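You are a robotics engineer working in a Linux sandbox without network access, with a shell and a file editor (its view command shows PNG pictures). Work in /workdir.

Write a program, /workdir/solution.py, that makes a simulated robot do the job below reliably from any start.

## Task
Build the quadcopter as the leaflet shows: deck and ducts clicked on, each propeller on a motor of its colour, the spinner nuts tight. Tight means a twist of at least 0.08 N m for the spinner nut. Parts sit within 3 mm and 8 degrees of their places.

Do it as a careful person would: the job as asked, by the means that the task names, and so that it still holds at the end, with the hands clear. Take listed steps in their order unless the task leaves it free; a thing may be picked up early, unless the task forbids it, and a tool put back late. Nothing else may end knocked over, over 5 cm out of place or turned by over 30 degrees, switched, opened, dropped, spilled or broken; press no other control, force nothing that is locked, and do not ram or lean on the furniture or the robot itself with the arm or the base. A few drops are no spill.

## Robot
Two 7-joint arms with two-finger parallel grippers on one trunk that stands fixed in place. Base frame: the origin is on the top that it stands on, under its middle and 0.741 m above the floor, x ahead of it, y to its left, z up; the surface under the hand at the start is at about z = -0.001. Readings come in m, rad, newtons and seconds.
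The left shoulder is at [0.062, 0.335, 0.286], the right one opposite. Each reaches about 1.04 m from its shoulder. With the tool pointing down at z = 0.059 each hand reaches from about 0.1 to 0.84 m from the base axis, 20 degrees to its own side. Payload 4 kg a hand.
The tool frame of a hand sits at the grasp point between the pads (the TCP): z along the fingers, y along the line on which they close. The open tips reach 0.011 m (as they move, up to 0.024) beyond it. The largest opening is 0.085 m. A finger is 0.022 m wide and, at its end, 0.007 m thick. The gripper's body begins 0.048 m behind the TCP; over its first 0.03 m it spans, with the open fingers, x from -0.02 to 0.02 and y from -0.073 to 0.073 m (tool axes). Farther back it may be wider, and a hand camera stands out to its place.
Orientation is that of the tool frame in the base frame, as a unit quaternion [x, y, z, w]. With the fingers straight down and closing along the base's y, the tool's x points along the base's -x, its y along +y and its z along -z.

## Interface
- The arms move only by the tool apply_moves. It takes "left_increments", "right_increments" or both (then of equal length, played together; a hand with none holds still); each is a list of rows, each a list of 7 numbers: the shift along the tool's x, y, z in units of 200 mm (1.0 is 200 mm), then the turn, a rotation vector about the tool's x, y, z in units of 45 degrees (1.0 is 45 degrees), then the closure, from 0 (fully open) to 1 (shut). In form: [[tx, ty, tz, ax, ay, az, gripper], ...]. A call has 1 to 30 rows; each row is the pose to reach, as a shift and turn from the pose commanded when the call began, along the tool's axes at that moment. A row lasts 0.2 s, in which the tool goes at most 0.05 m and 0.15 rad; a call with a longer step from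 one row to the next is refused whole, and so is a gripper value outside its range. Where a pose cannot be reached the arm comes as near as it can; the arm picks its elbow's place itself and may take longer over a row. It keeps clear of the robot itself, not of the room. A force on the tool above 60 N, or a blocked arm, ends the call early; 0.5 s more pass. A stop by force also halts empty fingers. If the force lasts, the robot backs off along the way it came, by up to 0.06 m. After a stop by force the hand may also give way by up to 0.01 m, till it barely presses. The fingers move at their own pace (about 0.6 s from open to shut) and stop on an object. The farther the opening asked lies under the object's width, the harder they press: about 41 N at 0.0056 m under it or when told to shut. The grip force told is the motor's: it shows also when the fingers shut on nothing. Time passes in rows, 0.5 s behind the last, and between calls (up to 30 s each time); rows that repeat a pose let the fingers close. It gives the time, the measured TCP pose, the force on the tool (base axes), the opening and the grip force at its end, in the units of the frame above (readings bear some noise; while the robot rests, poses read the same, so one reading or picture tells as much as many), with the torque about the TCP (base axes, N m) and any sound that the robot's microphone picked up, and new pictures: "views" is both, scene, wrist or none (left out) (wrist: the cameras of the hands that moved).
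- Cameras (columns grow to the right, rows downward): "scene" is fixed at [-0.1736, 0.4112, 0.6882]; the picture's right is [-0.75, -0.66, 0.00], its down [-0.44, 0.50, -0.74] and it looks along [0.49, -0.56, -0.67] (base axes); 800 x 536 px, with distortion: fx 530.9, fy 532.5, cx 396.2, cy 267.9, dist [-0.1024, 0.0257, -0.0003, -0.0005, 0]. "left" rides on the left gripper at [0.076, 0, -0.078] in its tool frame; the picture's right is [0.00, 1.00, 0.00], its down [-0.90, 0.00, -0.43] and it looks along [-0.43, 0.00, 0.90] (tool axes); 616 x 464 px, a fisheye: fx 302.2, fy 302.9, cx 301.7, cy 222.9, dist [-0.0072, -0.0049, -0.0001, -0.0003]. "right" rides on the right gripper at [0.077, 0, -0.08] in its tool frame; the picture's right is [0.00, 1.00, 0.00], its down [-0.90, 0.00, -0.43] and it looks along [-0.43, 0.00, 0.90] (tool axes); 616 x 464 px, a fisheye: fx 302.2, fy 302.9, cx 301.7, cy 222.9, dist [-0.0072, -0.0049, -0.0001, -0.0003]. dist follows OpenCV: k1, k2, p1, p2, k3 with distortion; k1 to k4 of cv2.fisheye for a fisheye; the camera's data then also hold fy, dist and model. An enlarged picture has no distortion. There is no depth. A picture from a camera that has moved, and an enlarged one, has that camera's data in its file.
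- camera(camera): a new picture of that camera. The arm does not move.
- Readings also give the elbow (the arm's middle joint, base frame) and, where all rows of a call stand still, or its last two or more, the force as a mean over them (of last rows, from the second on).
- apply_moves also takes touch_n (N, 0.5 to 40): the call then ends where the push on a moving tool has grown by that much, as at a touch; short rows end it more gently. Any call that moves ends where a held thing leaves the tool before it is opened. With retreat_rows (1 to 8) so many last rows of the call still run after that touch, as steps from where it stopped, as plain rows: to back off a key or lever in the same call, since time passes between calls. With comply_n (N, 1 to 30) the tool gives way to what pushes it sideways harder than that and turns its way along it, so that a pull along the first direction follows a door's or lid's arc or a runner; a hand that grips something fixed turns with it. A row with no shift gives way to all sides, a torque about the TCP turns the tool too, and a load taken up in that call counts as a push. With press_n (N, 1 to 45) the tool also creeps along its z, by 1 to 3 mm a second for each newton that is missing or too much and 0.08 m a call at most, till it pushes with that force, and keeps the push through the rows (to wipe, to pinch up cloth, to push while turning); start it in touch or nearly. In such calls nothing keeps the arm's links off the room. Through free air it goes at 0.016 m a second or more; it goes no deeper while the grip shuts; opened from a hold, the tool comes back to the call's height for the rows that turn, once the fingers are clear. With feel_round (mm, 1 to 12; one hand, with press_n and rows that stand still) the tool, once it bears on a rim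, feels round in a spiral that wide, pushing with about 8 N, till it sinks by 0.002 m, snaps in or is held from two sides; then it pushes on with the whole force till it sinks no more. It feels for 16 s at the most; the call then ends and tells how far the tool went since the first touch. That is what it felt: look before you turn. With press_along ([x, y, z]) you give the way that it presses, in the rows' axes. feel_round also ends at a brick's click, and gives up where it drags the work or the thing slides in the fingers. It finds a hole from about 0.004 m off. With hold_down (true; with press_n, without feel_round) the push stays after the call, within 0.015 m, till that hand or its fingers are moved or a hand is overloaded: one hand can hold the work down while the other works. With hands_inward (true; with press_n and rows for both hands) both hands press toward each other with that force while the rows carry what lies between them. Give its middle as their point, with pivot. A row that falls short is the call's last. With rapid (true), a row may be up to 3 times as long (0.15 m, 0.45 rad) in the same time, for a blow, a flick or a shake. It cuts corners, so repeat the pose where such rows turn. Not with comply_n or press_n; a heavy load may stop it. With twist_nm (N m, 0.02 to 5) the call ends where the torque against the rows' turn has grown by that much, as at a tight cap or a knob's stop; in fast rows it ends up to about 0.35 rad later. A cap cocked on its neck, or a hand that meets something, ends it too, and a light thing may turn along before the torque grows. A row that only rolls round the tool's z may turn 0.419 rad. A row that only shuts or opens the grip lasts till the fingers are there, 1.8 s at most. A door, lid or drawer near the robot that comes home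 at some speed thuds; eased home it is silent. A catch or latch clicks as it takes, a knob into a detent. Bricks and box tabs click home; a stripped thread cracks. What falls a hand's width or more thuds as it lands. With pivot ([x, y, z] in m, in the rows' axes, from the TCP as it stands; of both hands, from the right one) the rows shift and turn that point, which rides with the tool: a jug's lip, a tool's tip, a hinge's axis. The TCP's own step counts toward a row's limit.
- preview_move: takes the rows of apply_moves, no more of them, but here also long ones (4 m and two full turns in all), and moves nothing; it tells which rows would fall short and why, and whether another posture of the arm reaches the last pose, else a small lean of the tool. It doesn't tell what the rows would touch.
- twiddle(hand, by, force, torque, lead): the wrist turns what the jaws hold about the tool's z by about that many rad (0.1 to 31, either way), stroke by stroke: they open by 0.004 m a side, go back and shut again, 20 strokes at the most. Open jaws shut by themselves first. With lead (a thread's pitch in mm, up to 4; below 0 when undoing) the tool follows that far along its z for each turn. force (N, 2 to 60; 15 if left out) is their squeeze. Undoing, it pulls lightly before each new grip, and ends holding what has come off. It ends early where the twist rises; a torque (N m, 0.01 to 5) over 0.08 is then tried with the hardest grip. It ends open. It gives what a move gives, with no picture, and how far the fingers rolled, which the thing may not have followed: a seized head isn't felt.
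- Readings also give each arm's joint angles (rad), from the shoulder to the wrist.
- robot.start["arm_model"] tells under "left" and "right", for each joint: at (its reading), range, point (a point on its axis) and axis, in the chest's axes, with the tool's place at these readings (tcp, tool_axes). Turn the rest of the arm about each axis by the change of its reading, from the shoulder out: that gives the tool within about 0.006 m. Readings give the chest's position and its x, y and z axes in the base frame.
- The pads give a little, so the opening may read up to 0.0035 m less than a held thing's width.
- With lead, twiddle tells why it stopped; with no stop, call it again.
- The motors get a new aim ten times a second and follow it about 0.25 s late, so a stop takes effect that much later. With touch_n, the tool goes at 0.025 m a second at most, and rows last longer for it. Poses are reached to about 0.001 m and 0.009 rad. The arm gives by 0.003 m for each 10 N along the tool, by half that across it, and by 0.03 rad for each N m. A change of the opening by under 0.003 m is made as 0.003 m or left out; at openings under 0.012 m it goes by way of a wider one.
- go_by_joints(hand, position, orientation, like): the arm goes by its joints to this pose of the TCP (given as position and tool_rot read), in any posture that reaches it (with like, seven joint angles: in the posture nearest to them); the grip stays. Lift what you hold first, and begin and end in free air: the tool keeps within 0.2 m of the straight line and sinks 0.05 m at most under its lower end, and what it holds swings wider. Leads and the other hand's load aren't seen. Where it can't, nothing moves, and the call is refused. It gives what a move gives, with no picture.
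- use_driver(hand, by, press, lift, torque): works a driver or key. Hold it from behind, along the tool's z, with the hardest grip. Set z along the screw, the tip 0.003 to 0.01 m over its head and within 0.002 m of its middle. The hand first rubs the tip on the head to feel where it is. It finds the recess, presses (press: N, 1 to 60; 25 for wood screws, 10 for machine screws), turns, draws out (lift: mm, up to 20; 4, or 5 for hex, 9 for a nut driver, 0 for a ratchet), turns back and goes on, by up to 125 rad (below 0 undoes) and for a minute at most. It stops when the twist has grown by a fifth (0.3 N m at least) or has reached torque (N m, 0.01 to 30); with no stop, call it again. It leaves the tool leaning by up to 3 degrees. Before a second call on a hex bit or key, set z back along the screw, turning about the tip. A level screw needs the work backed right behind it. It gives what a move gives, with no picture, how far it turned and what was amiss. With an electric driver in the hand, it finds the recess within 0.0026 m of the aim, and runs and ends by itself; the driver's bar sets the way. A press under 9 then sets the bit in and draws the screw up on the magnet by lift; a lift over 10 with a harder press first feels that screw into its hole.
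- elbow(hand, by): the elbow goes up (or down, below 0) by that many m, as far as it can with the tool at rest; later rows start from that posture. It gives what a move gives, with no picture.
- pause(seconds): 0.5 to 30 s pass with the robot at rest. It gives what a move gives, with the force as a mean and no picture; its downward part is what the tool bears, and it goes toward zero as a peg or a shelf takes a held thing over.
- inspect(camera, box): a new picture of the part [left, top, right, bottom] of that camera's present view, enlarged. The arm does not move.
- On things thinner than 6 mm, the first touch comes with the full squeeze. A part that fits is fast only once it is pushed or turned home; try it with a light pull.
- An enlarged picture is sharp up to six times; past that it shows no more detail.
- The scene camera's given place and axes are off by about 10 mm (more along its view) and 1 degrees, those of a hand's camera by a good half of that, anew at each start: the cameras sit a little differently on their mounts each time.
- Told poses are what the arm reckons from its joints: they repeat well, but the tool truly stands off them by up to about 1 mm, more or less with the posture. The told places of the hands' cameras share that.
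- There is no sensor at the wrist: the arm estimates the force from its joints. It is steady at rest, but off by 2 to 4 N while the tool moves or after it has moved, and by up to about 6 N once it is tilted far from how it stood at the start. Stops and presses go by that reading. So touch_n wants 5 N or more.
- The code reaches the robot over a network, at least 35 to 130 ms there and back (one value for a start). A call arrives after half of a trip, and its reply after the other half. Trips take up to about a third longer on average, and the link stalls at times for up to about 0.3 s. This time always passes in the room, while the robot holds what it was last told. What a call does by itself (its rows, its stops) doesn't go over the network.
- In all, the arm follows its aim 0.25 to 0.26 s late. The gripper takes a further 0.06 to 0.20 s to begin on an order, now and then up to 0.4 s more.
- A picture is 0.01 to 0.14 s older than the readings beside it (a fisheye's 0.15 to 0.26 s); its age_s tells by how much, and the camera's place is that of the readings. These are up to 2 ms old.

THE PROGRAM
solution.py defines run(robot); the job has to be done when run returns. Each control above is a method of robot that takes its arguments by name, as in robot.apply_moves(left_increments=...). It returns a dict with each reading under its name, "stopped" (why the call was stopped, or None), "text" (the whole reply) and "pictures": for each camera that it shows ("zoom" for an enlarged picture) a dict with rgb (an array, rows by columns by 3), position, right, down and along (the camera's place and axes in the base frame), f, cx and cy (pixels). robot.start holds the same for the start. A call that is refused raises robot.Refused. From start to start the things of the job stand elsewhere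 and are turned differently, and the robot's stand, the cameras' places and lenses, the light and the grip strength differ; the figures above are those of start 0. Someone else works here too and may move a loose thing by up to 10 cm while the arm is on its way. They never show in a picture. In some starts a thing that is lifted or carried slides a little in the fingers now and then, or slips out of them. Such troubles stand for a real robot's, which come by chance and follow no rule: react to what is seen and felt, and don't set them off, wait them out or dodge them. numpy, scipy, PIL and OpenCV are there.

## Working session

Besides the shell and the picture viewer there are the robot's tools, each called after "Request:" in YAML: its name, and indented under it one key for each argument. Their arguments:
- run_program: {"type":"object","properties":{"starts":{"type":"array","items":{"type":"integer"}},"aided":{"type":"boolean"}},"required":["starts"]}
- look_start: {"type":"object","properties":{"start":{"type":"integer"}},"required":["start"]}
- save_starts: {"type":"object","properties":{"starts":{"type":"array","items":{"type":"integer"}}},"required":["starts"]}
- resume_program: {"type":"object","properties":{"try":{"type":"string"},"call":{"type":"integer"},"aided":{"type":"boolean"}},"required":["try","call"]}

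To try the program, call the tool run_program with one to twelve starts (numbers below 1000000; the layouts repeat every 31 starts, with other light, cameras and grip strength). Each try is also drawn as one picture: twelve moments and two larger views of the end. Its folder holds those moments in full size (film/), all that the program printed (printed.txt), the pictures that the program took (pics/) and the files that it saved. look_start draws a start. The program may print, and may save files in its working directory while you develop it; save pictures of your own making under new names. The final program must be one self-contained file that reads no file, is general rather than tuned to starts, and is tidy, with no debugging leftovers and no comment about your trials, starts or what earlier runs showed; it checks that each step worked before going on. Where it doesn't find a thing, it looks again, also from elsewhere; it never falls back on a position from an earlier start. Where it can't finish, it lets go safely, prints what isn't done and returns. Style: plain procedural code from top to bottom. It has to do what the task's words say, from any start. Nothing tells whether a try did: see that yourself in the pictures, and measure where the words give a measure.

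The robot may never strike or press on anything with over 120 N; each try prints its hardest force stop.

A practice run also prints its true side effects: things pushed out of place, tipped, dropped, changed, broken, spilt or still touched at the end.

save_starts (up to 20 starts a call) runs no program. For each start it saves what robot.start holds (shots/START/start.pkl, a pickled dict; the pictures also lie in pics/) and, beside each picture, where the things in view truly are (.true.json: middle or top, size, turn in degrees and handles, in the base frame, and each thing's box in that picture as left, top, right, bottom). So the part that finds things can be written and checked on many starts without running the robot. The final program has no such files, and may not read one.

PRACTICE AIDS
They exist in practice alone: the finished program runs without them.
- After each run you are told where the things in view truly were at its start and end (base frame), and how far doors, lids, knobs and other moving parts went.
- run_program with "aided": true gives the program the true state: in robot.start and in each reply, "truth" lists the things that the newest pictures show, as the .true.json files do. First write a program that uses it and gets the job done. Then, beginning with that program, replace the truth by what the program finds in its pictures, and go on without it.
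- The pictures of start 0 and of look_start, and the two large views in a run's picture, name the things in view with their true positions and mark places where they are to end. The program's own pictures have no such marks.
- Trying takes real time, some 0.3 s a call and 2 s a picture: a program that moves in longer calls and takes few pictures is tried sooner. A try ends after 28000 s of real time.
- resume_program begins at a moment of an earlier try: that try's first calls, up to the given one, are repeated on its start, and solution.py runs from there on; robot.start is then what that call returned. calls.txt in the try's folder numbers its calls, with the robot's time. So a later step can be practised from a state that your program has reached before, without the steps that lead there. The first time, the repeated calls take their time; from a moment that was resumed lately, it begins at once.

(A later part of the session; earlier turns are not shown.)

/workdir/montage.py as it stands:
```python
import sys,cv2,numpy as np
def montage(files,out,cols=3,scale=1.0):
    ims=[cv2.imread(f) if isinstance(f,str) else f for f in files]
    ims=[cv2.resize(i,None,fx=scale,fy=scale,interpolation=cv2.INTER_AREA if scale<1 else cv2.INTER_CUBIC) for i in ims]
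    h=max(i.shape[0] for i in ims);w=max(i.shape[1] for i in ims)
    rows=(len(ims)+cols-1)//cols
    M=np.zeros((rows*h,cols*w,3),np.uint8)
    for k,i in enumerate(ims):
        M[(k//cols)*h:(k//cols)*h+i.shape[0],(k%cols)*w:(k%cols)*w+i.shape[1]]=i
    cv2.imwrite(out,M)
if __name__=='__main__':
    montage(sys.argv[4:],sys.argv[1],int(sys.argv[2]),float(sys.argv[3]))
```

```bash
cd /workdir && python3 montage.py tmp/m.png 2 0.8 runs/049_start58/f061.jpg runs/049_start58/f063.jpg runs/049_start58/f064.jpg runs/049_start58/f073.jpg; sed -n 268,292p runs/049_start58/log.txt | cut -c1-250
```

```text
    #127 apply_moves {'touch_n': 7} pos [ 594.  -349.8   23.4] F [1.5, 1.2, 1.8] M [-0.2, 0.23, 0.05] open 0.0377 0.0  []
  < take_hold True  (11.7s)
  > lift right [call 128 t 255.0]
    #129 apply_moves {} pos [ 594.7 -349.5   68.4] F [1.5, 0.7, -2.6] M [-0.32, 0.32, -0.1] open 0.0096 0.0 STOP ['stopped in row 13 (right hand): the held thing left the tool; the commanded pose is now the measured one']
    > let_go right lost back=0 [call 129 t 258.2]
    < let_go None  (0.5s)
  < lift False  (2.7s)
  > put_away right [call 130 t 259.4]
  < put_away None  (0.0s)
< mount False  (14.4s)
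==== ADVANCE ['board'] call 130
> find_lost [call 130 t 259.4]
  > look_round <board lost [ 594.65 -352.39   37.06] yaw 88.9 tilt 0.0> [call 130 t 259.4]
    > look_at [ 594.65 -352.39   -7.57] 230 -0.39258309296391425 [call 130 t 259.4]
      > travel right [ 554.35 -308.58  214.59] yaw -47.4 tilt 165.0 [call 130 t 259.4]
      < travel True  (3.1s)
      fit 63 board e0.82 c0.84 ok [ 594.84 -347.15   -7.72] yaw 4.6 tilt 0.0 moved [-0.26 -0.31 -0.06]
      recognise right board [ 595.1  -346.84   -0.66]  True 10.0s
    < look_at right  (17.8s)
  < look_round None  (17.8s)
  > sweep -1.2634891673719402 False [call 134 t 268.8]
  < sweep None  (0.0s)
< find_lost None  (17.8s)
> building_sites 0 [call 134 t 268.8]
< building_sites [array([[  -0.95,    0.31,   -0.  ,  294.06],
```

View /workdir/tmp/m.png

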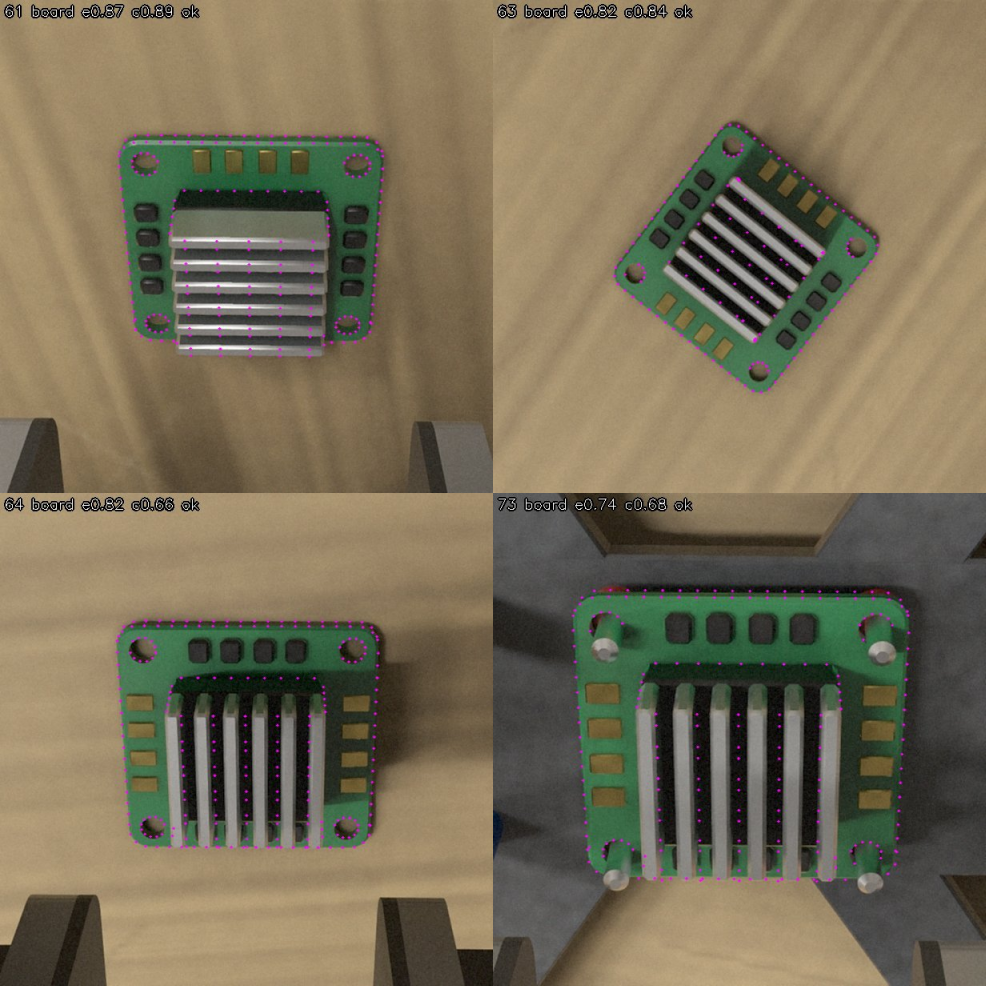

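```bash
cd /workdir && cat src/d_vision.py src/f_measure.py
```

```text
# ---------------------------------------------------------------- pictures

def project(view, points):
    local = (points - view["pose"][:3, 3]) @ view["pose"][:3, :3]
    x, y, z = local[..., 0], local[..., 1], local[..., 2]
    if view.get("model") == "fisheye":
        r = np.hypot(x, y) + 1e-9
        theta = np.arctan2(r, z)
        scale = theta * np.polyval([*view["dist"][::-1], 1], np.minimum(theta, 1.5) ** 2) / r
    else:
        scale = 1 / np.maximum(z, 1e-3)
    return np.stack([view["cx"] + view["f"] * x * scale, view["cy"] + view.get("fy", view["f"]) * y * scale], -1)


def in_picture(view, pixels, margin=0):
    rows, columns = view["rgb"].shape[:2]
    return ((pixels >= margin) & (pixels <= np.array([columns, rows]) - 1 - margin)).all(-1)


def sample(image, pixels):
    """The image at a two-dimensional array of pixels."""
    return cv2.remap(image, np.clip(pixels, -9, 9999).astype(np.float32), None, cv2.INTER_LINEAR,
                     borderMode=cv2.BORDER_REPLICATE)


def edge_offsets(view, points, normals, reach):
    """How far along its normal each contour sample finds an edge, and how clear that edge is (0 to 1)."""
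    rays = points - view["pose"][:3, 3]
    pixel = np.median(np.linalg.norm(rays, axis=1)) / view["f"]
    step = max(0.7 * pixel, reach / 12)
    count = int(np.ceil(reach / step)) + 3
    offsets = np.arange(-count, count + 1) * step
    image = cv2.GaussianBlur(view["rgb"].astype(np.float32), (0, 0), max(0.8, 0.7 * step / pixel))
    line = points[:, None] + offsets[None, :, None] * normals[:, None]
    along = np.cross(normals, unit(rays))[:, None]
    profile = sum(sample(image, project(view, line + k * along)) for k in (-0.3, 0, 0.3)) / 3 + 14
    change = (profile[:, 2:] - profile[:, :-2]) / ndimage.uniform_filter1d(profile, 15, axis=1)[:, 1:-1]
    light = change.mean(2, keepdims=True)
    strength = np.sqrt(light[..., 0] ** 2 + 3 * ((change - light) ** 2).sum(2))
    before, middle, after, offsets = strength[:, :-2], strength[:, 1:-1], strength[:, 2:], offsets[2:-2]
    clear = middle ** 2 / (middle ** 2 + 0.06 ** 2) * (middle > before) * (middle >= after)
    best = np.arange(len(points)), (clear * np.sqrt(middle) * np.exp(-(offsets / reach) ** 2)).argmax(1)
    fine = 0.5 * (before - after)[best] / np.minimum((before + after - 2 * middle)[best], -1e-6)
    return offsets[best[1]] + step * np.clip(fine, -0.5, 0.5), clear[best]


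def chroma(rgb):
    level = np.log(cv2.GaussianBlur(rgb.astype(np.float32), (0, 0), 0.9) + 4)
    return level[..., [0, 2]] - level[..., [1]]


def colour_mask(view, colour):
    if "masks" not in view:
        a, b = np.moveaxis(chroma(view["rgb"]) - np.float32(view["cast"]), 2, 0)
        hue, depth = (np.degrees(np.arctan2(-b, a)) + 60) % 360 - 60, np.hypot(a, b)
        warm, stray = 0.45 * a - 0.89 * b, np.abs(0.89 * a + 0.45 * b)
        lit = cv2.blur(view["rgb"].max(2), (3, 3)) > 16
        masks = {name: lit & (hue > low) & (hue < high) & (depth > least) for name, (low, high, least) in HUES.items()}
        masks["grey"] = (warm < 0.26) & (depth < 0.33)
        masks["wood"] = lit & (warm > 0.29) & (warm < 0.85) & (stray < 0.14)
        view["masks"] = {name: mask.astype(np.uint8) * 255 for name, mask in masks.items()}
    return view["masks"][colour]


def visible_patches(model, pose, view, others=()):
    """The places where a part should show its colour; a mirror shows that of the table where it looks down."""
    eye = view["pose"][:3, 3]
    points, normals = apply(pose, model["patches"][:, :3]), model["patches"][:, 3:6] @ pose[:3, :3].T
    rays = unit(eye - points)
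    facing = (rays * normals).sum(1)
    seen = (facing > 0.35) & (normals[:, 2] > -0.2) & in_picture(view, project(view, points))
    if model["mirror"]:
        seen &= 2 * facing * normals[:, 2] - rays[:, 2] > 0.3
    seen[seen] = ~hidden((points + 0.5 * normals)[seen], eye, [(model, pose), *others, *view["bodies"]])
    return points[seen], model["patches"][seen, 6].astype(int)


def colour_match(view, points, colours):
    """The share of the patches that show their colour, middling if there are none; points holds a row of places for each trial."""
    total = np.full(len(points), 0.3)
    for index in set(colours):
        total += sample(colour_mask(view, COLOURS[index]), project(view, points[:, colours == index])).sum(1) / 255
    return total / (len(colours) + 0.5)


def label_seen(model, pose, view, others):
    """1 if a part's top shows its printed label, -1 if it is blank or the underside shows paper, and else 0."""
    if model["label"] is None:
        return 0
    eye = view["pose"][:3, 3]
    facing = unit(eye - apply(pose, model["label"].mean((0, 1)) / 2)) @ pose[:3, 2]
    points = apply(pose, model["label"] * [1, 1, facing > 0])
    pixels = project(view, points)
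    seen = in_picture(view, pixels).ravel() & ~hidden(points.reshape(-1, 3), eye, [*others, *view["bodies"]])
    if abs(facing) < 0.4 or seen.mean() < 0.8:
        return 0
    if facing < 0:
        return -int(sample(colour_mask(view, "grey"), pixels).mean() > 127)
    light = sample(view["rgb"], pixels).max(2) + 4.0
    return 1 if np.percentile((light / ndimage.grey_closing(light, 7)).ravel()[seen], 10) < 0.8 else -1


def edge_directions(view, blur):
    """A picture of the edges' doubled direction, widened by blur pixels so that near misses still score."""
    level = cv2.GaussianBlur(np.log(view["rgb"].astype(np.float32) + 14), (0, 0), blur)
    light = level.mean(2, keepdims=True)
    level = 0.58 * light + 1.7 * (level - light)
    gx, gy = (cv2.Sobel(level, -1, *order) * (2.5 * blur / 8) for order in ((1, 0), (0, 1)))
    xx, yy, xy = (gx * gx).sum(2), (gy * gy).sum(2), (gx * gy).sum(2)
    peak = cv2.dilate(xx + yy, np.ones((2 * int(2 * blur) + 1,) * 2, np.uint8))
    return (np.stack([xx - yy, 2 * xy], -1) / (np.sqrt(peak * (xx + yy)) + 0.12 ** 2)[..., None]).astype(np.float32)


def search(model, guesses, view, reach, step, axes=(X, Y), others=(), keep=3, taken=()):
    """Slides each guess over a grid along two axes and returns the poses that suit the picture best.

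    Poses that would cover one of the taken places in the picture are left out.
    """
    pixel = np.linalg.norm(guesses[0][:3, 3] - view["pose"][:3, 3]) / view["f"]
    directions = edge_directions(view, max(1.0, 0.55 * step / pixel))
    ticks = np.arange(-np.ceil(reach / step), np.ceil(reach / step) + 1) * step
    grid = np.array([a * axes[0] + b * axes[1] for a in ticks for b in ticks if np.hypot(a, b) <= reach + step])[:, None]
    found = []
    for guess in guesses:
        points, normals = contours(model, guess, view, others)
        if len(points) < 12:
            continue
        stride = len(points) // 160 + 1
        points, normals = points[::stride], normals[::stride]
        nx, ny = unit(project(view, points + normals) - project(view, points)).T
        seen = sample(directions, project(view, points + grid))
        score = np.maximum(seen[..., 0] * (nx * nx - ny * ny) + seen[..., 1] * 2 * nx * ny, 0).mean(1)
        patches, colours = visible_patches(model, guess, view, others)
        score += 0.6 * colour_match(view, patches + grid, colours)
        for place in taken:
            score[np.linalg.norm(project(view, guess[:3, 3] + grid[:, 0]) - project(view, place), axis=1) * pixel < 7] = 0
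        found.append((score.max(), shift(*grid[score.argmax(), 0]) @ guess))
    best = []
    for _, pose in sorted(found, key=lambda entry: -entry[0]):
        if all(gap(pose, other)[0] > 4 or gap(pose, other)[1] > 20 * DEG for other in best):
            best.append(pose)
        if len(best) == keep:
            break
    return best


def fit(model, pose, view, spread, axes=HERE, others=(), reaches=(1.5, 0.9, 0.55, 0.35)):
    """Draws the model onto the edges in a picture. Spread is how far (mm, then degrees) it is expected to move.

    Returns the pose, the shares of the edges and of the colours that agree, and what the picture alone tells.
    """
    first = pose
    basis = np.kron(np.eye(2), axes[:3, :3])
    prior = basis @ np.diag((np.array(spread) * [1, 1, 1, DEG, DEG, DEG]) ** -2.0) @ basis.T
    for reach in reaches:
        points, normals = contours(model, pose, view, others)
        if len(points) < 12:
            return {"pose": first, "edges": 0.0, "colours": 0.0, "score": 0.0, "certainty": np.zeros((6, 6))}
        scale = max(reach, 2.2 * np.median(np.linalg.norm(points - view["pose"][:3, 3], axis=1)) / view["f"])
        offsets, clear = edge_offsets(view, points, normals, scale)
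        rows = np.hstack([normals, np.cross(points - pose[:3, 3], normals)])
        back = np.r_[first[:3, 3] - pose[:3, 3], rotvec_of(first @ inverse(pose))]
        motion = np.zeros(6)
        for softness in (1, 0.7, 0.5, 0.4, 0.4, 0.4):
            weights = clear / (1 + ((offsets - rows @ motion) / (softness * scale)) ** 2) ** 2 / (0.12 + 0.25 * scale) ** 2
            certainty = rows.T @ (rows * weights[:, None])
            motion = np.linalg.solve(certainty + prior, rows.T @ (weights * offsets) + prior @ back)
        pose = nudged(pose, motion)
    edges = np.mean((clear > 0.3) * np.exp(-((offsets - rows @ motion) / (0.8 * scale)) ** 2))
    patches, wanted = visible_patches(model, pose, view, others)
    colours, label = colour_match(view, patches[None], wanted)[0], label_seen(model, pose, view, others)
    return {"pose": pose, "edges": edges * (label >= 0), "colours": colours, "certainty": certainty,
            "score": (edges * min(1.0, 0.3 + colours) + 0.15 * label) * (label >= 0)}


def best_fit(model, poses, view, spread, **more):
    fits = [fit(model, pose, view, spread, **more) for pose in poses]
    return max(fits, key=lambda result: result["score"], default={"score": 0.0, "edges": 0.0, "colours": 0.0})



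# ---------------------------------------------------------------- measuring

def gripper_model(opening):
    """What the gripper hides from its camera."""
    model, half, tip = new_model(), opening / 2, tip_reach(opening)
    for side in (-1, 1):
        add_solid(model, shift(0, side * (half + 3.5)), 23.4, 8.2, 0, tip - 40, tip + 0.7)
        add_solid(model, shift(0, side * (half + 9)), 20, 12, 0, tip - 40, tip - 1)
        add_solid(model, shift(0, side * (half + 36)), 30, 72, 0, -80, tip - 33)
    add_solid(model, HERE, 60, 90, 0, -200, -52)
    return finished(model)


def camera_at(hand, tool):
    """The hand's camera as it would stand with the tool at a pose."""
    arm = world["arms"][hand]
    return {**arm["lens"], "pose": tool @ arm["mount"] @ arm["error"], "bodies": [(gripper_model(opening_of(hand)), tool)]}


def balance(hand, picture):
    """Learns how far a camera's colours are off, from the picture that shows most of the wooden top before the robot."""
    arm, camera = world["arms"][hand], camera_at(hand, tool_pose(hand))
    cells = CELLS[(np.abs(CELLS - [275, 0, 0]) < [175, 260, 1]).all(2)]
    seen = unhidden(hand, camera, cells, {side: joints_of(side) for side in HANDS})
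    casts = sample(chroma(picture["rgb"]), project(camera, cells)[None])[0, seen] - WOOD
    casts = casts[np.linalg.norm(casts - arm["cast"], axis=1) < (0.13 if arm["wood"] > 1500 else 0.22)]
    if len(casts) > arm["wood"]:
        arm.update(wood=len(casts), cast=np.median(casts, 0))


def new_view(hand, box=None):
    """A picture from the hand's camera, or of a box in its view. Pictures come late, so the hand must not have stirred."""
    arm, robot, tool = world["arms"][hand], world["robot"], tool_pose(hand)
    for _ in range(4):
        reply = note(robot.camera(camera=hand) if box is None else robot.inspect(camera=hand, box=box))
        picture = reply["pictures"][hand if box is None else "zoom"]
        told = told_pose(picture)
        before, tool = tool, told @ inverse(arm["mount"])
        if gap(before, tool)[0] < 0.8:
            break
        note(robot.pause(seconds=0.5))
    if arm["load"]:
        move_thing(arm["load"][0], tool @ arm["load"][1])
    return {**picture, "hand": hand, "told": told, "tool": tool, "pose": told @ arm["error"], "cast": arm["cast"],
            "bodies": [(gripper_model(opening_of(hand)), tool)]}


def close_up(hand, points, margin):
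    """An enlarged picture of some points in the room and a margin round them."""
    camera = camera_at(hand, tool_pose(hand))
    rows, columns = camera["rgb"].shape[:2]
    pixels = project(camera, np.atleast_2d(points))
    margin *= camera["f"] / np.linalg.norm(np.atleast_2d(points) - camera["pose"][:3, 3], axis=1).min()
    half = int(np.clip(np.ptp(pixels, axis=0).max() / 2 + margin, 45, 190))
    u, v = (int(value) for value in np.clip((pixels.min(0) + pixels.max(0)) / 2, half, [columns - half, 0.86 * rows - half]))
    return new_view(hand, [u - half, v - half, u + half, v + half])


def portrait(hand, model, pose, margin):
    """An enlarged picture of what the hand's camera should see of a part."""
    points = contours(model, pose, camera_at(hand, tool_pose(hand)))[0]
    return close_up(hand, points if len(points) else pose[:3, 3], margin)


def things_of(name, *states):
    return [thing for thing in world["things"] if name in (None, thing["kind"]) and (not states or thing["state"] in states)]


def move_thing(thing, pose):
    """Notes a new pose; what sits on the frame goes with it."""
    thing["pose"] = pose
    for part in world["things"]:
        if thing["kind"] == "frame" and part["state"] == "seated":
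            part["pose"] = pose @ part["on_frame"]


def model_of(name):
    """The model to look for; that of the frame includes the parts that sit on it."""
    model = KINDS[name]["model"]
    for thing in world["things"]:
        if name == "frame" and thing["state"] == "seated":
            part, at = KINDS[thing["kind"]]["model"], thing["on_frame"]
            model = {**model, "solids": model["solids"] + [(solid[0] @ inverse(at), *solid[1:]) for solid in part["solids"]]}
            for key, ways in (("edges", (3, 6)), ("limbs", (3,)), ("patches", (3,))):
                rows = part[key].copy()
                rows[:, :3] = apply(at, rows[:, :3])
                for k in ways:
                    rows[:, k:k + 3] = rows[:, k:k + 3] @ at[:3, :3].T
                model[key] = np.vstack([model[key], rows])
    return model


def neighbours(thing, place):
    """The other parts that may hide some of a thing at a place."""
    reach = KINDS[thing["kind"]]["radius"] + 70
    return [(KINDS[other["kind"]]["model"], other["pose"]) for other in world["things"]
            if other is not thing and other["state"] != "lost" and (thing["kind"], other["state"]) != ("frame", "seated")
            and np.linalg.norm(middle_of(other) - place) < reach + KINDS[other["kind"]]["radius"]]


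def turned(name, pose, rotvec):
    """The pose turned about the part's middle."""
    middle = apply(pose, KINDS[name]["height"] / 2 * Z)
    return shift(*middle) @ turn(rotvec) @ shift(*-middle) @ pose


def at_rest(name, pose, table):
    """The nearest pose in which the part lies flat on the table or its holder; None if it lies askew."""
    for rest in KINDS[name]["rests"]:
        flat = turn(Z * yaw_of(pose @ inverse(rest))) @ rest
        flat[:3, 3] = *pose[:2, 3], table + rest[2, 3]
        distance, angle = gap(flat, pose)
        if distance < 5 and angle < 7 * DEG:
            return flat
    return None


def has_fallen(name, spot):
    """Whether a part of this kind has slipped from a hand, or been tipped over, near enough to have come to a spot."""
    return any(fallen == name and np.linalg.norm((place - spot)[:2]) < (2000 if name == "nut" else 500) for fallen, place in world["falls"])


def agrees(found, least=0.52):
    return found["edges"] > least and found["edges"] + found["colours"] / 3 > 0.74


def loosened(name, found, view, others):
    """The fit as it is, or a clearly better one close by in which the part lies on or against something."""
    model, dice, best = KINDS[name]["model"], world["dice"], found
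    for _ in range(25 if 0.35 < found["score"] < 0.85 else 0):
        ray = unit(best["pose"][:3, 3] - view["pose"][:3, 3])
        start = shift(*dice.normal(0, 7) * ray + dice.normal(0, 1, 3)) @ turned(name, best["pose"], dice.normal(0, 0.12, 3))
        trial = fit(model, start, view, (8, 8, 8, 12, 12, 8), others=others, reaches=(3, 2, 1.5, 0.9, 0.55, 0.35))
        sunk = apply(trial["pose"], model["edges"][:, :3])[:, 2].min() < world["arms"][view["hand"]]["table"] - 2.5
        if trial["score"] > max(best["score"], found["score"] + 0.08, 0.7) and not sunk:
            best = trial
    return best


def sight(hand, thing, reach):
    """Measures a resting part anew, up to reach from where it was; False if it is not there."""
    name = thing["kind"]
    model = model_of(name)
    view, others = portrait(hand, model, thing["pose"], reach + 3), neighbours(thing, middle_of(thing))
    flat = at_rest(name, thing["pose"], world["arms"][hand]["table"])
    pose, spread = (thing["pose"], (4, 4, 2, 6, 6, 8)) if flat is None else (flat, (4, 4, 0.3, 0.1, 0.1, 8))
    step = 1.5 / KINDS[name]["radius"]
    guesses = [turned(name, pose, Z * k * step) for k in range(-5, 6)]
    found = fit(model, pose, view, spread, others=others)
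    if found["edges"] < 0.65 or gap(found["pose"], pose)[0] > 1.2:
        starts = search(model, guesses, view, reach, 1.2, others=others)
        found = best_fit(model, starts + [pose], view, spread, others=others)
    if has_fallen(name, middle_of(thing)):
        found = loosened(name, found, view, others)
    if agrees(found):
        move_thing(thing, found["pose"])
    return agrees(found)


def sight_load(hand):
    """Measures how a part sits in the hand; False if it is not there."""
    arm = world["arms"][hand]
    thing, held = arm["load"]
    name = thing["kind"]
    model = model_of(name)
    view = portrait(hand, model, tool_pose(hand) @ held, 8)
    tool, pose, others = view["tool"], thing["pose"], neighbours(thing, middle_of(thing))
    found = fit(model, pose, view, (1.5, 0.5, 0.3, 1, 2, 4), axes=tool, others=others)
    if found["edges"] < 0.68 or gap(found["pose"], pose)[0] > 1.2:
        most = {"orange": 20, "green": 20, "duct": 44}.get(name, 0)
        for pitches, margin in (([0], 0.0), ([-20, -15, -10, -5, 5, 10, 15, 20], 0.05)):
            guesses = [turned(name, shift(*z * tool[:3, 2]) @ pose @ turn(Z * roll * DEG), pitch * DEG * tool[:3, 1])
                       for pitch in pitches for z in (-2, 0, 2, 4, 6) for roll in range(-most, most + 1, 4)]
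            starts = search(model, guesses, view, 6, 1.0, axes=(tool[:3, 0], tool[:3, 1] / 4), others=others)
            slid = best_fit(model, starts + [pose], view, (2, 0.5, 1.5, 1, 5, 4), axes=tool, others=others)
            found = slid if slid["score"] > found["score"] + margin else found
    if agrees(found):
        arm["load"] = thing, inverse(tool) @ found["pose"]
        move_thing(thing, found["pose"])
    return agrees(found)


def solve_mount(hand, sightings, pose):
    """The error of the camera's mount and the flat pose of a part that reconcile several sightings of it."""
    def error_of(values):
        return shift(*values[:3]) @ turn(values[3:6] / 200)

    def pose_of(values):
        return shift(*values[6:9]) @ turn(Z * values[9] / 200)

    def misfit(values):
        rows = [values[:6] / [5, 5, 5, 2, 2, 2]]
        for view, found in sightings:
            seen = view["told"] @ error_of(values) @ inverse(view["pose"]) @ found["pose"]
            doubt = 4 * np.linalg.inv(found["certainty"] + 1e-6 * np.eye(6)) + np.diag([0.15] * 3 + [0.002] * 3) ** 2
            difference = np.r_[seen[:3, 3] - values[6:9], rotvec_of(seen @ inverse(pose_of(values)))]
            rows.append(np.linalg.solve(np.linalg.cholesky(doubt), difference))
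        return np.hstack(rows)

    solution = least_squares(misfit, np.r_[np.zeros(6), pose[:3, 3], 200 * yaw_of(pose)], loss="soft_l1", f_scale=2)
    return error_of(solution.x), pose_of(solution.x), np.abs(solution.fun).max()


def calibrate(hand, thing):
    """Learns how the hand's camera sits on its mount, and the table's height, by looking at one part from all sides."""
    arm, name, sightings, mounts = world["arms"][hand], thing["kind"], [], []
    middle, model = middle_of(thing), model_of(name)
    bearing = np.arctan2(*(middle - shoulder_of(hand))[1::-1])
    stands = [shift(*middle) @ pointing(bearing + yaw * DEG, tilt * DEG) @ shift(-aside, 0, -height) for yaw, tilt, aside, height in
              ((0, 0, 30, 190), (115, 0, 0, 75), (0, 0, 0, 75), (-115, 0, 0, 75), (-90, -18, 0, 85), (-90, 25, 0, 85),
               (0, 25, 0, 85), (0, -18, 0, 85))]
    stands = [stand for stand in stands if clear_posture(hand, [stand], 85, berth=10) is not None][:6]
    if len(stands) < 5 or not park(other_hand(hand)):
        return False
    pose, error = thing["pose"], arm["error"]
    for stand in stands:
        if travel(hand, stand):
            view = close_up(hand, middle_of(thing, pose), KINDS[name]["radius"] + 24)
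            view["pose"] = view["told"] @ error
            guesses = [shift(0, 0, z) @ turned(name, pose, Z * a * DEG) for a in (-3, 0, 3) for z in (-9, 0, 9)]
            starts = search(model, guesses, view, 28, 2, keep=1)
            found = best_fit(model, starts, view, (8, 8, 8, 2, 2, 8), reaches=(3, 1.5, 0.9, 0.55, 0.35))
            if not agrees(found):
                thing["state"] = "lost"
                return False
            sightings.append((view, found))
            mounts.append(inverse(tool_pose(hand)) @ view["told"])
            error, pose, worst = solve_mount(hand, sightings, pose)
    if len(sightings) < 5 or worst > 8:
        return False
    mount = shift(*np.mean(mounts, 0)[:3, 3]) @ turn(np.mean([rotvec_of(mount) for mount in mounts], 0))
    arm.update(error=error, mount=mount, table=pose[2, 3], calibrated=True)
    world["table"] = np.mean([arm["table"] for arm in world["arms"].values() if arm["calibrated"]])
    return True
```

```bash
cd /workdir && cat src/g_survey.py
```

```text
# ---------------------------------------------------------------- mapping the table

def grown(mask, margin):
    """A mask of the map widened by so many mm, or narrowed if they are below zero."""
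    if margin < 0:
        return ~grown(~mask, -margin)
    return cv2.distanceTransform((~mask).astype(np.uint8), cv2.DIST_L2, 5) <= margin / CELL + 0.01


def without_specks(mask, least):
    _, labels, stats, _ = cv2.connectedComponentsWithStats(mask.astype(np.uint8))
    return mask & (stats[labels, cv2.CC_STAT_AREA] >= least)


def unhidden(hand, camera, points, joints):
    """Which points a hand's camera sees past its fingers, the mast and the arms, whose postures are given."""
    eye, pixels = camera["pose"][:3, 3], project(camera, points)
    seen = in_picture(camera, pixels, 3) & (np.linalg.norm(pixels - [camera["cx"], camera["cy"]], axis=1) < camera["f"])
    seen[seen] = ~hidden(points[seen], eye, [*camera["bodies"], world["fixtures"][0]])
    for arm in HANDS:
        centres, radii = arm_balls(arm, joints[arm], 85)
        large = radii > (40 if arm == hand else 8)
        offsets = centres[0, large] - eye
        along = unit(points[seen] - eye) @ offsets.T
        seen[seen] = ~((along > 0) & ((offsets ** 2).sum(1) - along ** 2 < (radii[large] + 3) ** 2)).any(1)
    return seen


def chart(view):
    """Lays a wide picture out on the map: which cells it shows, and which of them are bare wood."""
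    arm = world["arms"][view["hand"]]
    view.update(pose=view["told"] @ arm["error"], table=arm["table"], doubt=0 if arm["calibrated"] else 12)
    cells, eye = CELLS + arm["table"] * Z, view["pose"][:3, 3]
    distance = np.linalg.norm(cells - eye, axis=2)
    seen = distance < min(1.6 * eye[2], 570)
    seen[seen] = unhidden(view["hand"], view, cells[seen], view["joints"])
    light = view["rgb"].max(2)
    even = np.abs(np.log((light + 12.0) / (cv2.medianBlur(light, 11) + 12.0))) < 0.3
    strange = without_specks(~((colour_mask(view, "wood") > 0) & even), 16)
    view.update(pixels=project(view, cells).astype(np.float32), seen=seen, explained=view.get("explained", False) & seen,
                weight=(grown(seen, -12 - view["doubt"]) * (400 / distance) ** 6).astype(np.float32))
    view["bare"] = seen & (sample(cv2.blur(strange.astype(np.float32), (3, 3)), view["pixels"]) < 0.2)


def shadow_of(view, model, pose):
    """The cells that a body covers in a wide picture."""
    eye, mask = view["pose"][:3, 3], np.zeros(CELLS.shape[:2], np.uint8)
    ring = np.array([(np.cos(a), np.sin(a), 0) for a in (np.arange(16) + 0.5) * PI / 8])
    for at, hx, hy, corner, z0, z1, _ in model["solids"]:
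        rim = np.sign(ring) * [hx, hy, 0] + corner * ring
        rays = apply(pose @ inverse(at), np.vstack([rim + z0 * Z, rim + z1 * Z])) - eye
        if rays[:, 2].max() < -20:
            cells = (eye + rays * (view["table"] - eye[2]) / rays[:, 2:] - CELLS[0, 0]) / CELL
            cv2.fillConvexPoly(mask, cv2.convexHull(np.round(cells[:, 1::-1]).astype(np.int32)), 1)
    return mask > 0


def covered_cells(view):
    """The cells that the known parts cover in a wide picture."""
    mask = np.zeros_like(view["seen"])
    for thing in things_of(None, "loose", "seated"):
        mask |= shadow_of(view, KINDS[thing["kind"]]["model"], thing["pose"])
    return mask


def room_axes(rim):
    """The directions of the walls, from the cells where the bare top ends."""
    def sharpness(yaw):
        counts = [np.histogram(values, 800, (-1200, 1200))[0] for values in (rim @ turn(Z * yaw)[:3, :2]).T]
        return (ndimage.gaussian_filter1d(np.array(counts, float), 1.5) ** 2).sum()

    return turn(Z * max(np.arange(-25, 25, 0.25) * DEG, key=sharpness))[:3, :3]


def extremes(pick, lanes, values, mask, default):
    """For each lane of the map, the least or greatest value among its cells in the mask."""
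    result = np.full(lanes.max() + 1, float(default))
    pick.at(result, lanes[mask], values[mask])
    return result


def draw_map():
    """Works out the walls, the leaflets and the clutter from all wide pictures; what was not seen counts as taken."""
    views, footprints = world["views"], np.zeros(CELLS.shape[:2], bool)
    doubt = max(view["doubt"] for view in views)
    for view in views:
        known = [covered_cells(view)] + [shadow_of(view, model, pose) for model, pose in world["fixtures"][1:]]
        view["explained"] |= grown(np.any(known, axis=0), 12 + view["doubt"]) & view["seen"]
    for thing in things_of(None, "loose", "seated"):
        footprints |= shadow_of({"pose": shift(0, 0, 1e5), "table": 0}, KINDS[thing["kind"]]["model"], thing["pose"])
    seen, bare = (np.any([view[key] for view in views], axis=0) for key in ("seen", "bare"))
    safe = sum(view["weight"] * (grown(view["bare"] | view["explained"], -6 - view["doubt"]) - 0.5) for view in views) > 0
    top = ndimage.binary_fill_holes(without_specks(grown(grown(bare | footprints, -8), 8), 1200))
    axes = room_axes(CELLS[top & grown(seen & ~top, CELL)])
    depth, side = np.moveaxis(CELLS @ axes[:, :2], 2, 0)
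    rows, columns = (np.round((values - values.min()) / CELL).astype(int) for values in (depth, side))
    front, back = np.sort(depth[top])[[25, -25]]
    right = np.percentile(extremes(np.minimum, rows, side, top, 1e4)[np.unique(rows[top])], 25)
    right = min(max(right, world["wall"]), shoulder_of("right") @ axes[:, 1] - 100)
    farthest = ndimage.grey_closing(extremes(np.maximum, columns, depth, top, front), 31)
    first_gap = extremes(np.minimum, columns, depth, ~top & (depth > back - LEAFLET), 1e4)
    open_top = depth < ndimage.grey_closing(np.minimum(first_gap, back), 15)[columns]
    safe |= (depth > back - LEAFLET) & grown(bare | np.any([view["explained"] for view in views], axis=0), -6)
    stand = distance_to(*world["fixtures"][0], CELLS.reshape(-1, 3) - 10 * Z).reshape(seen.shape) < 2
    clutter = grown(open_top & (depth > front) & (side > right), -20 - doubt) & ~safe & ~grown(stand, 20)
    clutter &= grown(seen, -32) | (CELLS[..., 0] > 150)
    clutter &= grown(without_specks(clutter, 70), 80)
    leaflets = ~open_top & (side > right + 70) & (depth < back - 45)
    if world["slot"] is not None:
        leaflets = (leaflets | ndimage.shift(leaflets, SLIDE / CELL * axes[:2, 1], order=0)) & (side > world["slot"])
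    world["room"] = {"axes": axes, "front": front, "right": right, "back": back,
                     "inside": (depth > front) & (depth < farthest[columns]) & (side > right) & seen & ~stand,
                     "leaflets": ndimage.distance_transform_edt(~leaflets, (0.87 * CELL, CELL)),
                     "clutter": CELL * ndimage.distance_transform_edt(~clutter)}


# ---------------------------------------------------------------- finding the parts

def candidates(view, name):
    """The places where a wide picture shows something of such a part's size and colour, the nearest first.

    An upright nut mirrors the wood and shows only as a speck, which counts where it has wood all round.
    """
    facts, eye, known = KINDS[name], view["pose"][:3, 3], grown(covered_cells(view), 4)
    unknown = grown(view["seen"], -8) & world["room"]["inside"] & ~known & ~world["foreign"]
    coloured, wood = (np.any([sample(colour_mask(view, colour), view["pixels"]) > 127 for colour in colours], axis=0)
                      for colours in (facts["colours"], ["wood"]))
    level, spots = apply(facts["rests"][0], facts["height"] / 2 * Z)[2], []
    for mask, smoothing in ((~view["bare"], CELL), (coloured, 0 if facts["model"]["mirror"] else CELL)):
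        solid = grown(grown(ndimage.binary_fill_holes(mask & unknown), -smoothing), smoothing)
        count, labels, stats, centres = cv2.connectedComponentsWithStats(solid.astype(np.uint8))
        for k in range(1, count):
            spot, area = CELLS[0, 0] + np.r_[CELL * centres[k, ::-1], view["table"]], stats[k, cv2.CC_STAT_AREA] * CELL ** 2
            spot += (eye - spot) * level / (eye - spot)[2]
            if facts["area"][0] < area < facts["area"][1] and all(np.linalg.norm(spot - other) > 12 for other in spots):
                patch = labels == k
                ring = grown(patch, 14) & ~grown(patch, 4)
                apart = view["bare"][ring].mean() > 0.4 and area > 150 or (wood | known)[ring].mean() > 0.9
                if apart and coloured[patch].mean() > 0.1:
                    spots.append(spot)
    return sorted(spots, key=lambda spot: np.linalg.norm(spot - eye))


def askew_rests(facts):
    """The ways in which a part may lie against or on top of others."""
    ways = [turn(Z * yaw)[:3, 0] for yaw in np.arange(0, 2 * PI / facts["symmetry"], PI / 4)]
    level = [(HERE, z) for z in (0, 10, 20, 32)]
    tilted = [(turn(way * tilt * DEG), z) for way in ways for tilt, z in ((18, 0), (18, 14), (18, 30), (36, 0), (36, 16), (54, 3))]
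    return [shift(0, 0, z) @ lying(facts, rest @ tilt) for rest in facts["rests"] if rest[2, 3] != PEG
            for tilt, z in level + (tilted if abs(rest[2, 2]) > 0.9 else [])]


def is_taken(name, place):
    return any(np.linalg.norm(middle_of(twin) - place) < 12 for twin in things_of(name, "loose", "seated"))


def recognise(view, thing, spot, reach=8, askew=False):
    """Tells from an enlarged picture whether the part lies at a spot, and if so notes its pose."""
    name, arm = thing["kind"], world["arms"][view["hand"]]
    facts, model, eye = KINDS[name], model_of(name), view["pose"][:3, 3]
    step, starts, others = np.clip(facts["radius"] / 16, 1.2, 4), [], neighbours(thing, spot)
    tumbled = arm["calibrated"] and (name == "nut" or has_fallen(name, spot))
    rests = askew_rests(facts) if askew else facts["rests"] if tumbled else facts["rests"][:1]
    for group in np.array_split(rests, min(len(rests), 8)):
        guesses = []
        for rest in group:
            middle = apply(rest, facts["height"] / 2 * Z)
            centre = spot + (eye - spot) * (arm["table"] + middle[2] - spot[2]) / (eye - spot)[2]
            period = 2 * PI / (facts["symmetry"] if abs(rest[2, 2]) > 0.99 else 1)
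            guesses += [shift(*centre) @ turn(Z * yaw) @ shift(*-middle) @ rest for yaw in np.arange(0, period, 1.8 * step / facts["radius"])]
        starts += search(model, guesses, view, 0.2 * facts["radius"] + reach, step, others=() if askew else others,
                         taken=[twin["pose"][:3, 3] for twin in things_of(name, "loose", "seated")])
    spread = (8, 8, 8, 12, 12, 8) if askew else (4, 4, 0.2, 0.1, 0.1, 8) if arm["calibrated"] else (8, 8, 6, 0.7, 0.7, 8)
    found = best_fit(model, starts, view, spread, others=others, reaches=(step + 1,) * (1 + 2 * askew) + (1.5, 0.9, 0.55, 0.35))
    if has_fallen(name, spot):
        found = loosened(name, found, view, others)
    expected = any(twin["pose"] is not None and np.linalg.norm(middle_of(twin) - spot) < 10 for twin in things_of(name, "lost"))
    if not agrees(found, 0.55 + 0.1 * askew + (0.5 if expected else 1.2) / facts["radius"]) or found["colours"] < 0.35 + 0.2 * askew:
        return False
    if is_taken(name, middle_of(thing, found["pose"])):
        return False
    faint = found["edges"] < 0.62 + 2.8 / facts["radius"] + 0.1 * (found["colours"] < 0.7)
    thing.update(state="loose", view=view, faint=faint and np.linalg.norm(eye - spot) > 280)
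    move_thing(thing, found["pose"])
    return True


def still_there(hand, thing, reach):
    """Measures a loose part. If it is not as it was noted, looks whether it has rolled or tipped over close by."""
    if sight(hand, thing, reach):
        return True
    thing["state"] = "lost"
    recognise(close_up(hand, middle_of(thing), 1.2 * KINDS[thing["kind"]]["radius"] + 30), thing, middle_of(thing), 25)
    return False


def envelope(name):
    model, size = new_model(), KINDS[name]["radius"] + 3
    add_solid(model, HERE, 2 * size, 2 * size, size, -3, KINDS[name]["height"] + 3)
    return finished(model)


def wide_view(hand):
    view = new_view(hand)
    balance(hand, view)
    view.update(cast=world["arms"][hand]["cast"], joints={arm: joints_of(arm) for arm in HANDS})
    view["bodies"] += [(envelope(thing["kind"]), thing["pose"]) for thing in things_of(None, "held")]
    chart(view)
    world["views"].append(view)
    del world["views"][20:-16]
    return view


def take_stock(hand):
    """Takes a wide picture, adds it to the map and looks in it for the parts that are missing."""
    view = wide_view(hand)
    draw_map()
    for name in KINDS:
        for spot in candidates(view, name)[:8] if things_of(name, "lost") else ():
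            known = on_map(covered_cells(view).astype(float), spot[None])[0] > 0.5
            if things_of(name, "lost") and not known:
                recognise(close_up(hand, spot, 1.2 * KINDS[name]["radius"] + 8), things_of(name, "lost")[0], spot)
    draw_map()


def look_at(spot, distance, twist=0.0):
    """Points a hand's camera at a spot on the table and takes stock from there; twist varies the side it looks from.

    Returns the hand that looked, if any.
    """
    loaded = [hand for hand in HANDS if world["arms"][hand]["load"]]
    around = spot + np.array([(x, y, 0) for x in (-70, 0, 70) for y in (-70, 0, 70)])
    stands = []
    for hand, yaw, tilt in itertools.product(loaded or HANDS, range(-135, 136, 45), (0, 15, -15, 30, -30, 42, -42)):
        bearing = np.arctan2(*(spot - shoulder_of(hand))[1::-1])
        cost = abs(tilt) / 15 + abs(yaw * DEG - twist) / 2 + 1.5 * world["arms"][hand]["parked"]
        cost -= 3 * world["arms"][hand]["calibrated"]
        stands.append((cost, hand, shift(*spot) @ pointing(bearing + yaw * DEG, tilt * DEG) @ shift(0, 0, -distance)))
    tries = 0
    for _, hand, stand in sorted(stands, key=lambda entry: entry[0]):
        joints = {hand: clear_posture(hand, [stand], 85, world["arms"][hand]["load"], berth=20 if world["arms"][hand]["calibrated"] else 35),
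                  other_hand(hand): world["arms"][other_hand(hand)]["home"]}
        if joints[hand] is None or unhidden(hand, {**camera_at(hand, stand), "bodies": []}, around, joints).mean() < 0.5:
            continue
        if park(other_hand(hand)) and travel(hand, stand):
            if not loaded:
                set_opening(hand, 85.5)
            take_stock(hand)
            return hand
        tries += 1
        if tries == 3:
            break
    return None


def place_of(thing):
    return np.r_[middle_of(thing)[:2], world["table"]]


def confirm():
    """Takes a closer look at the parts that were recognised only faintly, from afar."""
    for thing in things_of(None) * 3 if any(arm["calibrated"] for arm in world["arms"].values()) else ():
        if thing["faint"] and thing["state"] == "loose":
            place, thing["state"] = place_of(thing), "lost"
            if not (look_at(place, 130) or look_at(place, 220)):
                thing["state"] = "loose"
            for twin in things_of(thing["kind"], "loose"):
                twin["faint"] &= np.linalg.norm(place_of(twin) - place) > 10


def sweep(twist, whole):
    """Looks over the table from the wall on the right leftward: all of it, or only till nothing is missing."""
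    visited = []
    confirm()
    while whole or things_of(None, "lost"):
        room = world["room"]
        depths = room["front"] + 150, max(room["back"] - LEAFLET, room["front"] + 480)
        spots = [room["axes"] @ [depth, room["right"] + 110 + 220 * k, world["table"]] for k in range(4) for depth in depths[::(-1) ** k]]
        spots = [spot for spot in spots if all(np.linalg.norm(spot - before) > 110 for before in visited)]
        if not spots:
            break
        visited.append(spots[0])
        look_at(spots[0], 310, twist)
        confirm()


def look_for(thing, place, distance):
    """Takes one look for a part round a place; one that has fallen may lie askew, on or against others."""
    name, hand = thing["kind"], look_at(place, distance, world["dice"].uniform(-2.3, 2.3))
    if hand is None or thing["state"] != "lost":
        return
    if name == "frame":
        recognise(close_up(hand, middle_of(thing), 210), thing, middle_of(thing), 95)
    elif not is_taken(name, middle_of(thing)) and thing["pose"][2, 3] > world["table"] + 9 and sight(hand, thing, 3):
        thing["state"] = "loose"
    elif has_fallen(name, place) and distance < 300:
        view = close_up(hand, place + 20 * Z, KINDS[name]["radius"] + 70)
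        if any((colour_mask(view, colour) > 0).mean() > 0.002 for colour in KINDS[name]["colours"]):
            recognise(view, thing, place + 20 * Z, 55, askew=True)
            thing["faint"] = False
    draw_map()


def look_round(thing):
    """Looks for a part round the place where it was, from several sides."""
    for distance in (230, 310, 150):
        if thing["state"] == "lost" and thing["pose"] is not None:
            look_for(thing, place_of(thing), distance)


def find_lost():
    """Looks for the parts that are not where they were: round there, all over the table, and then on the frame."""
    frame, strayed = things_of("frame")[0], [thing for thing in things_of(None, "lost") if thing["pose"] is not None]
    for thing in strayed:
        look_round(thing)
    sweep(world["dice"].uniform(-2.3, 2.3), False)
    if any(thing["state"] == "lost" and not has_fallen(thing["kind"], place_of(thing)) for thing in strayed):
        world["foreign"] = np.False_
    for thing, (x, y, _) in itertools.product(strayed, MOTORS):
        if thing["state"] == "lost" and frame["state"] != "lost" and has_fallen(thing["kind"], place_of(frame)):
            look_for(thing, apply(frame["pose"], [0.7 * x, 0.7 * y, 0]), 200)


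def reconsider(hand):
    """Reads a camera's earlier pictures again, once its mount is known."""
    for thing in things_of(None, "loose"):
        view = thing["view"]
        if view["hand"] == hand:
            middle = apply(inverse(view["pose"]), middle_of(thing))
            view["pose"], thing["state"] = view["told"] @ world["arms"][hand]["error"], "lost"
            recognise(view, thing, apply(view["pose"], middle))
    for view in world["views"]:
        chart(view)
    draw_map()


def add_holder():
    """Notes the wooden board with pegs that the propellers come on."""
    pegs = np.array([thing["pose"][:3, 3] for name in ("orange", "green") for thing in things_of(name, "loose")
                     if thing["pose"][2, 3] > world["table"] + 8])
    if len(pegs) > 1:
        along = np.linalg.svd(pegs - pegs.mean(0))[2][0]
        pose = shift(*pegs.mean(0)[:2], world["table"]) @ turn(Z * np.arctan2(along[1], along[0]))
        model = new_model()
        add_solid(model, HERE, 2 * np.abs(apply(inverse(pose), pegs)[:, 0]).max() + 42, 88, 0, 0, 8)
        for x, y, _ in apply(inverse(pose), pegs):
            add_solid(model, shift(x, y), 6, 6, 3, 8, 28)
        world["fixtures"].append((finished(model), pose))


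def survey():
    """Maps the table, beginning high over its middle, finds the parts and calibrates the cameras on one of them."""
    for hand in HANDS:
        balance(hand, world["robot"].start["pictures"][hand])
        glide(hand, shift(0, 0, max(0, 320 - tool_pose(hand)[2, 3])) @ tool_pose(hand))
    park("left")
    for yaw in (60, 0, -70):
        if travel("right", shift(*shoulder_of("right")[:2]) @ shift(260, 270, 610) @ pointing(yaw * DEG, 22 * DEG) @ shift(0, 0, 310)):
            wide_view("right")
    if not world["views"]:
        return
    draw_map()
    sweep(0.0, True)
    for hand in ("right", "left") * 2:
        for name in ("duct", "frame", "deck"):
            parts = things_of(name, "loose")
            places = np.array([middle_of(thing) for thing in parts]).reshape(-1, 3)
            reach = np.linalg.norm((places - shoulder_of(hand))[:, :2], axis=1)
            for k in np.argsort(0.3 * np.abs(reach - 430) - np.minimum(room_distance(places), 220)):
                if not world["arms"][hand]["calibrated"] and calibrate(hand, parts[k]):
                    reconsider(hand)
        sweep(1.2, False)
    add_holder()
    draw_map()
    if not things_of(None, "lost"):
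        leftmost = max(middle_of(thing)[1] for thing in things_of(None))
        world["foreign"] = grown(world["room"]["clutter"] == 0, 8) | (CELLS[..., 1] > max(leftmost, 200) + 250)
```

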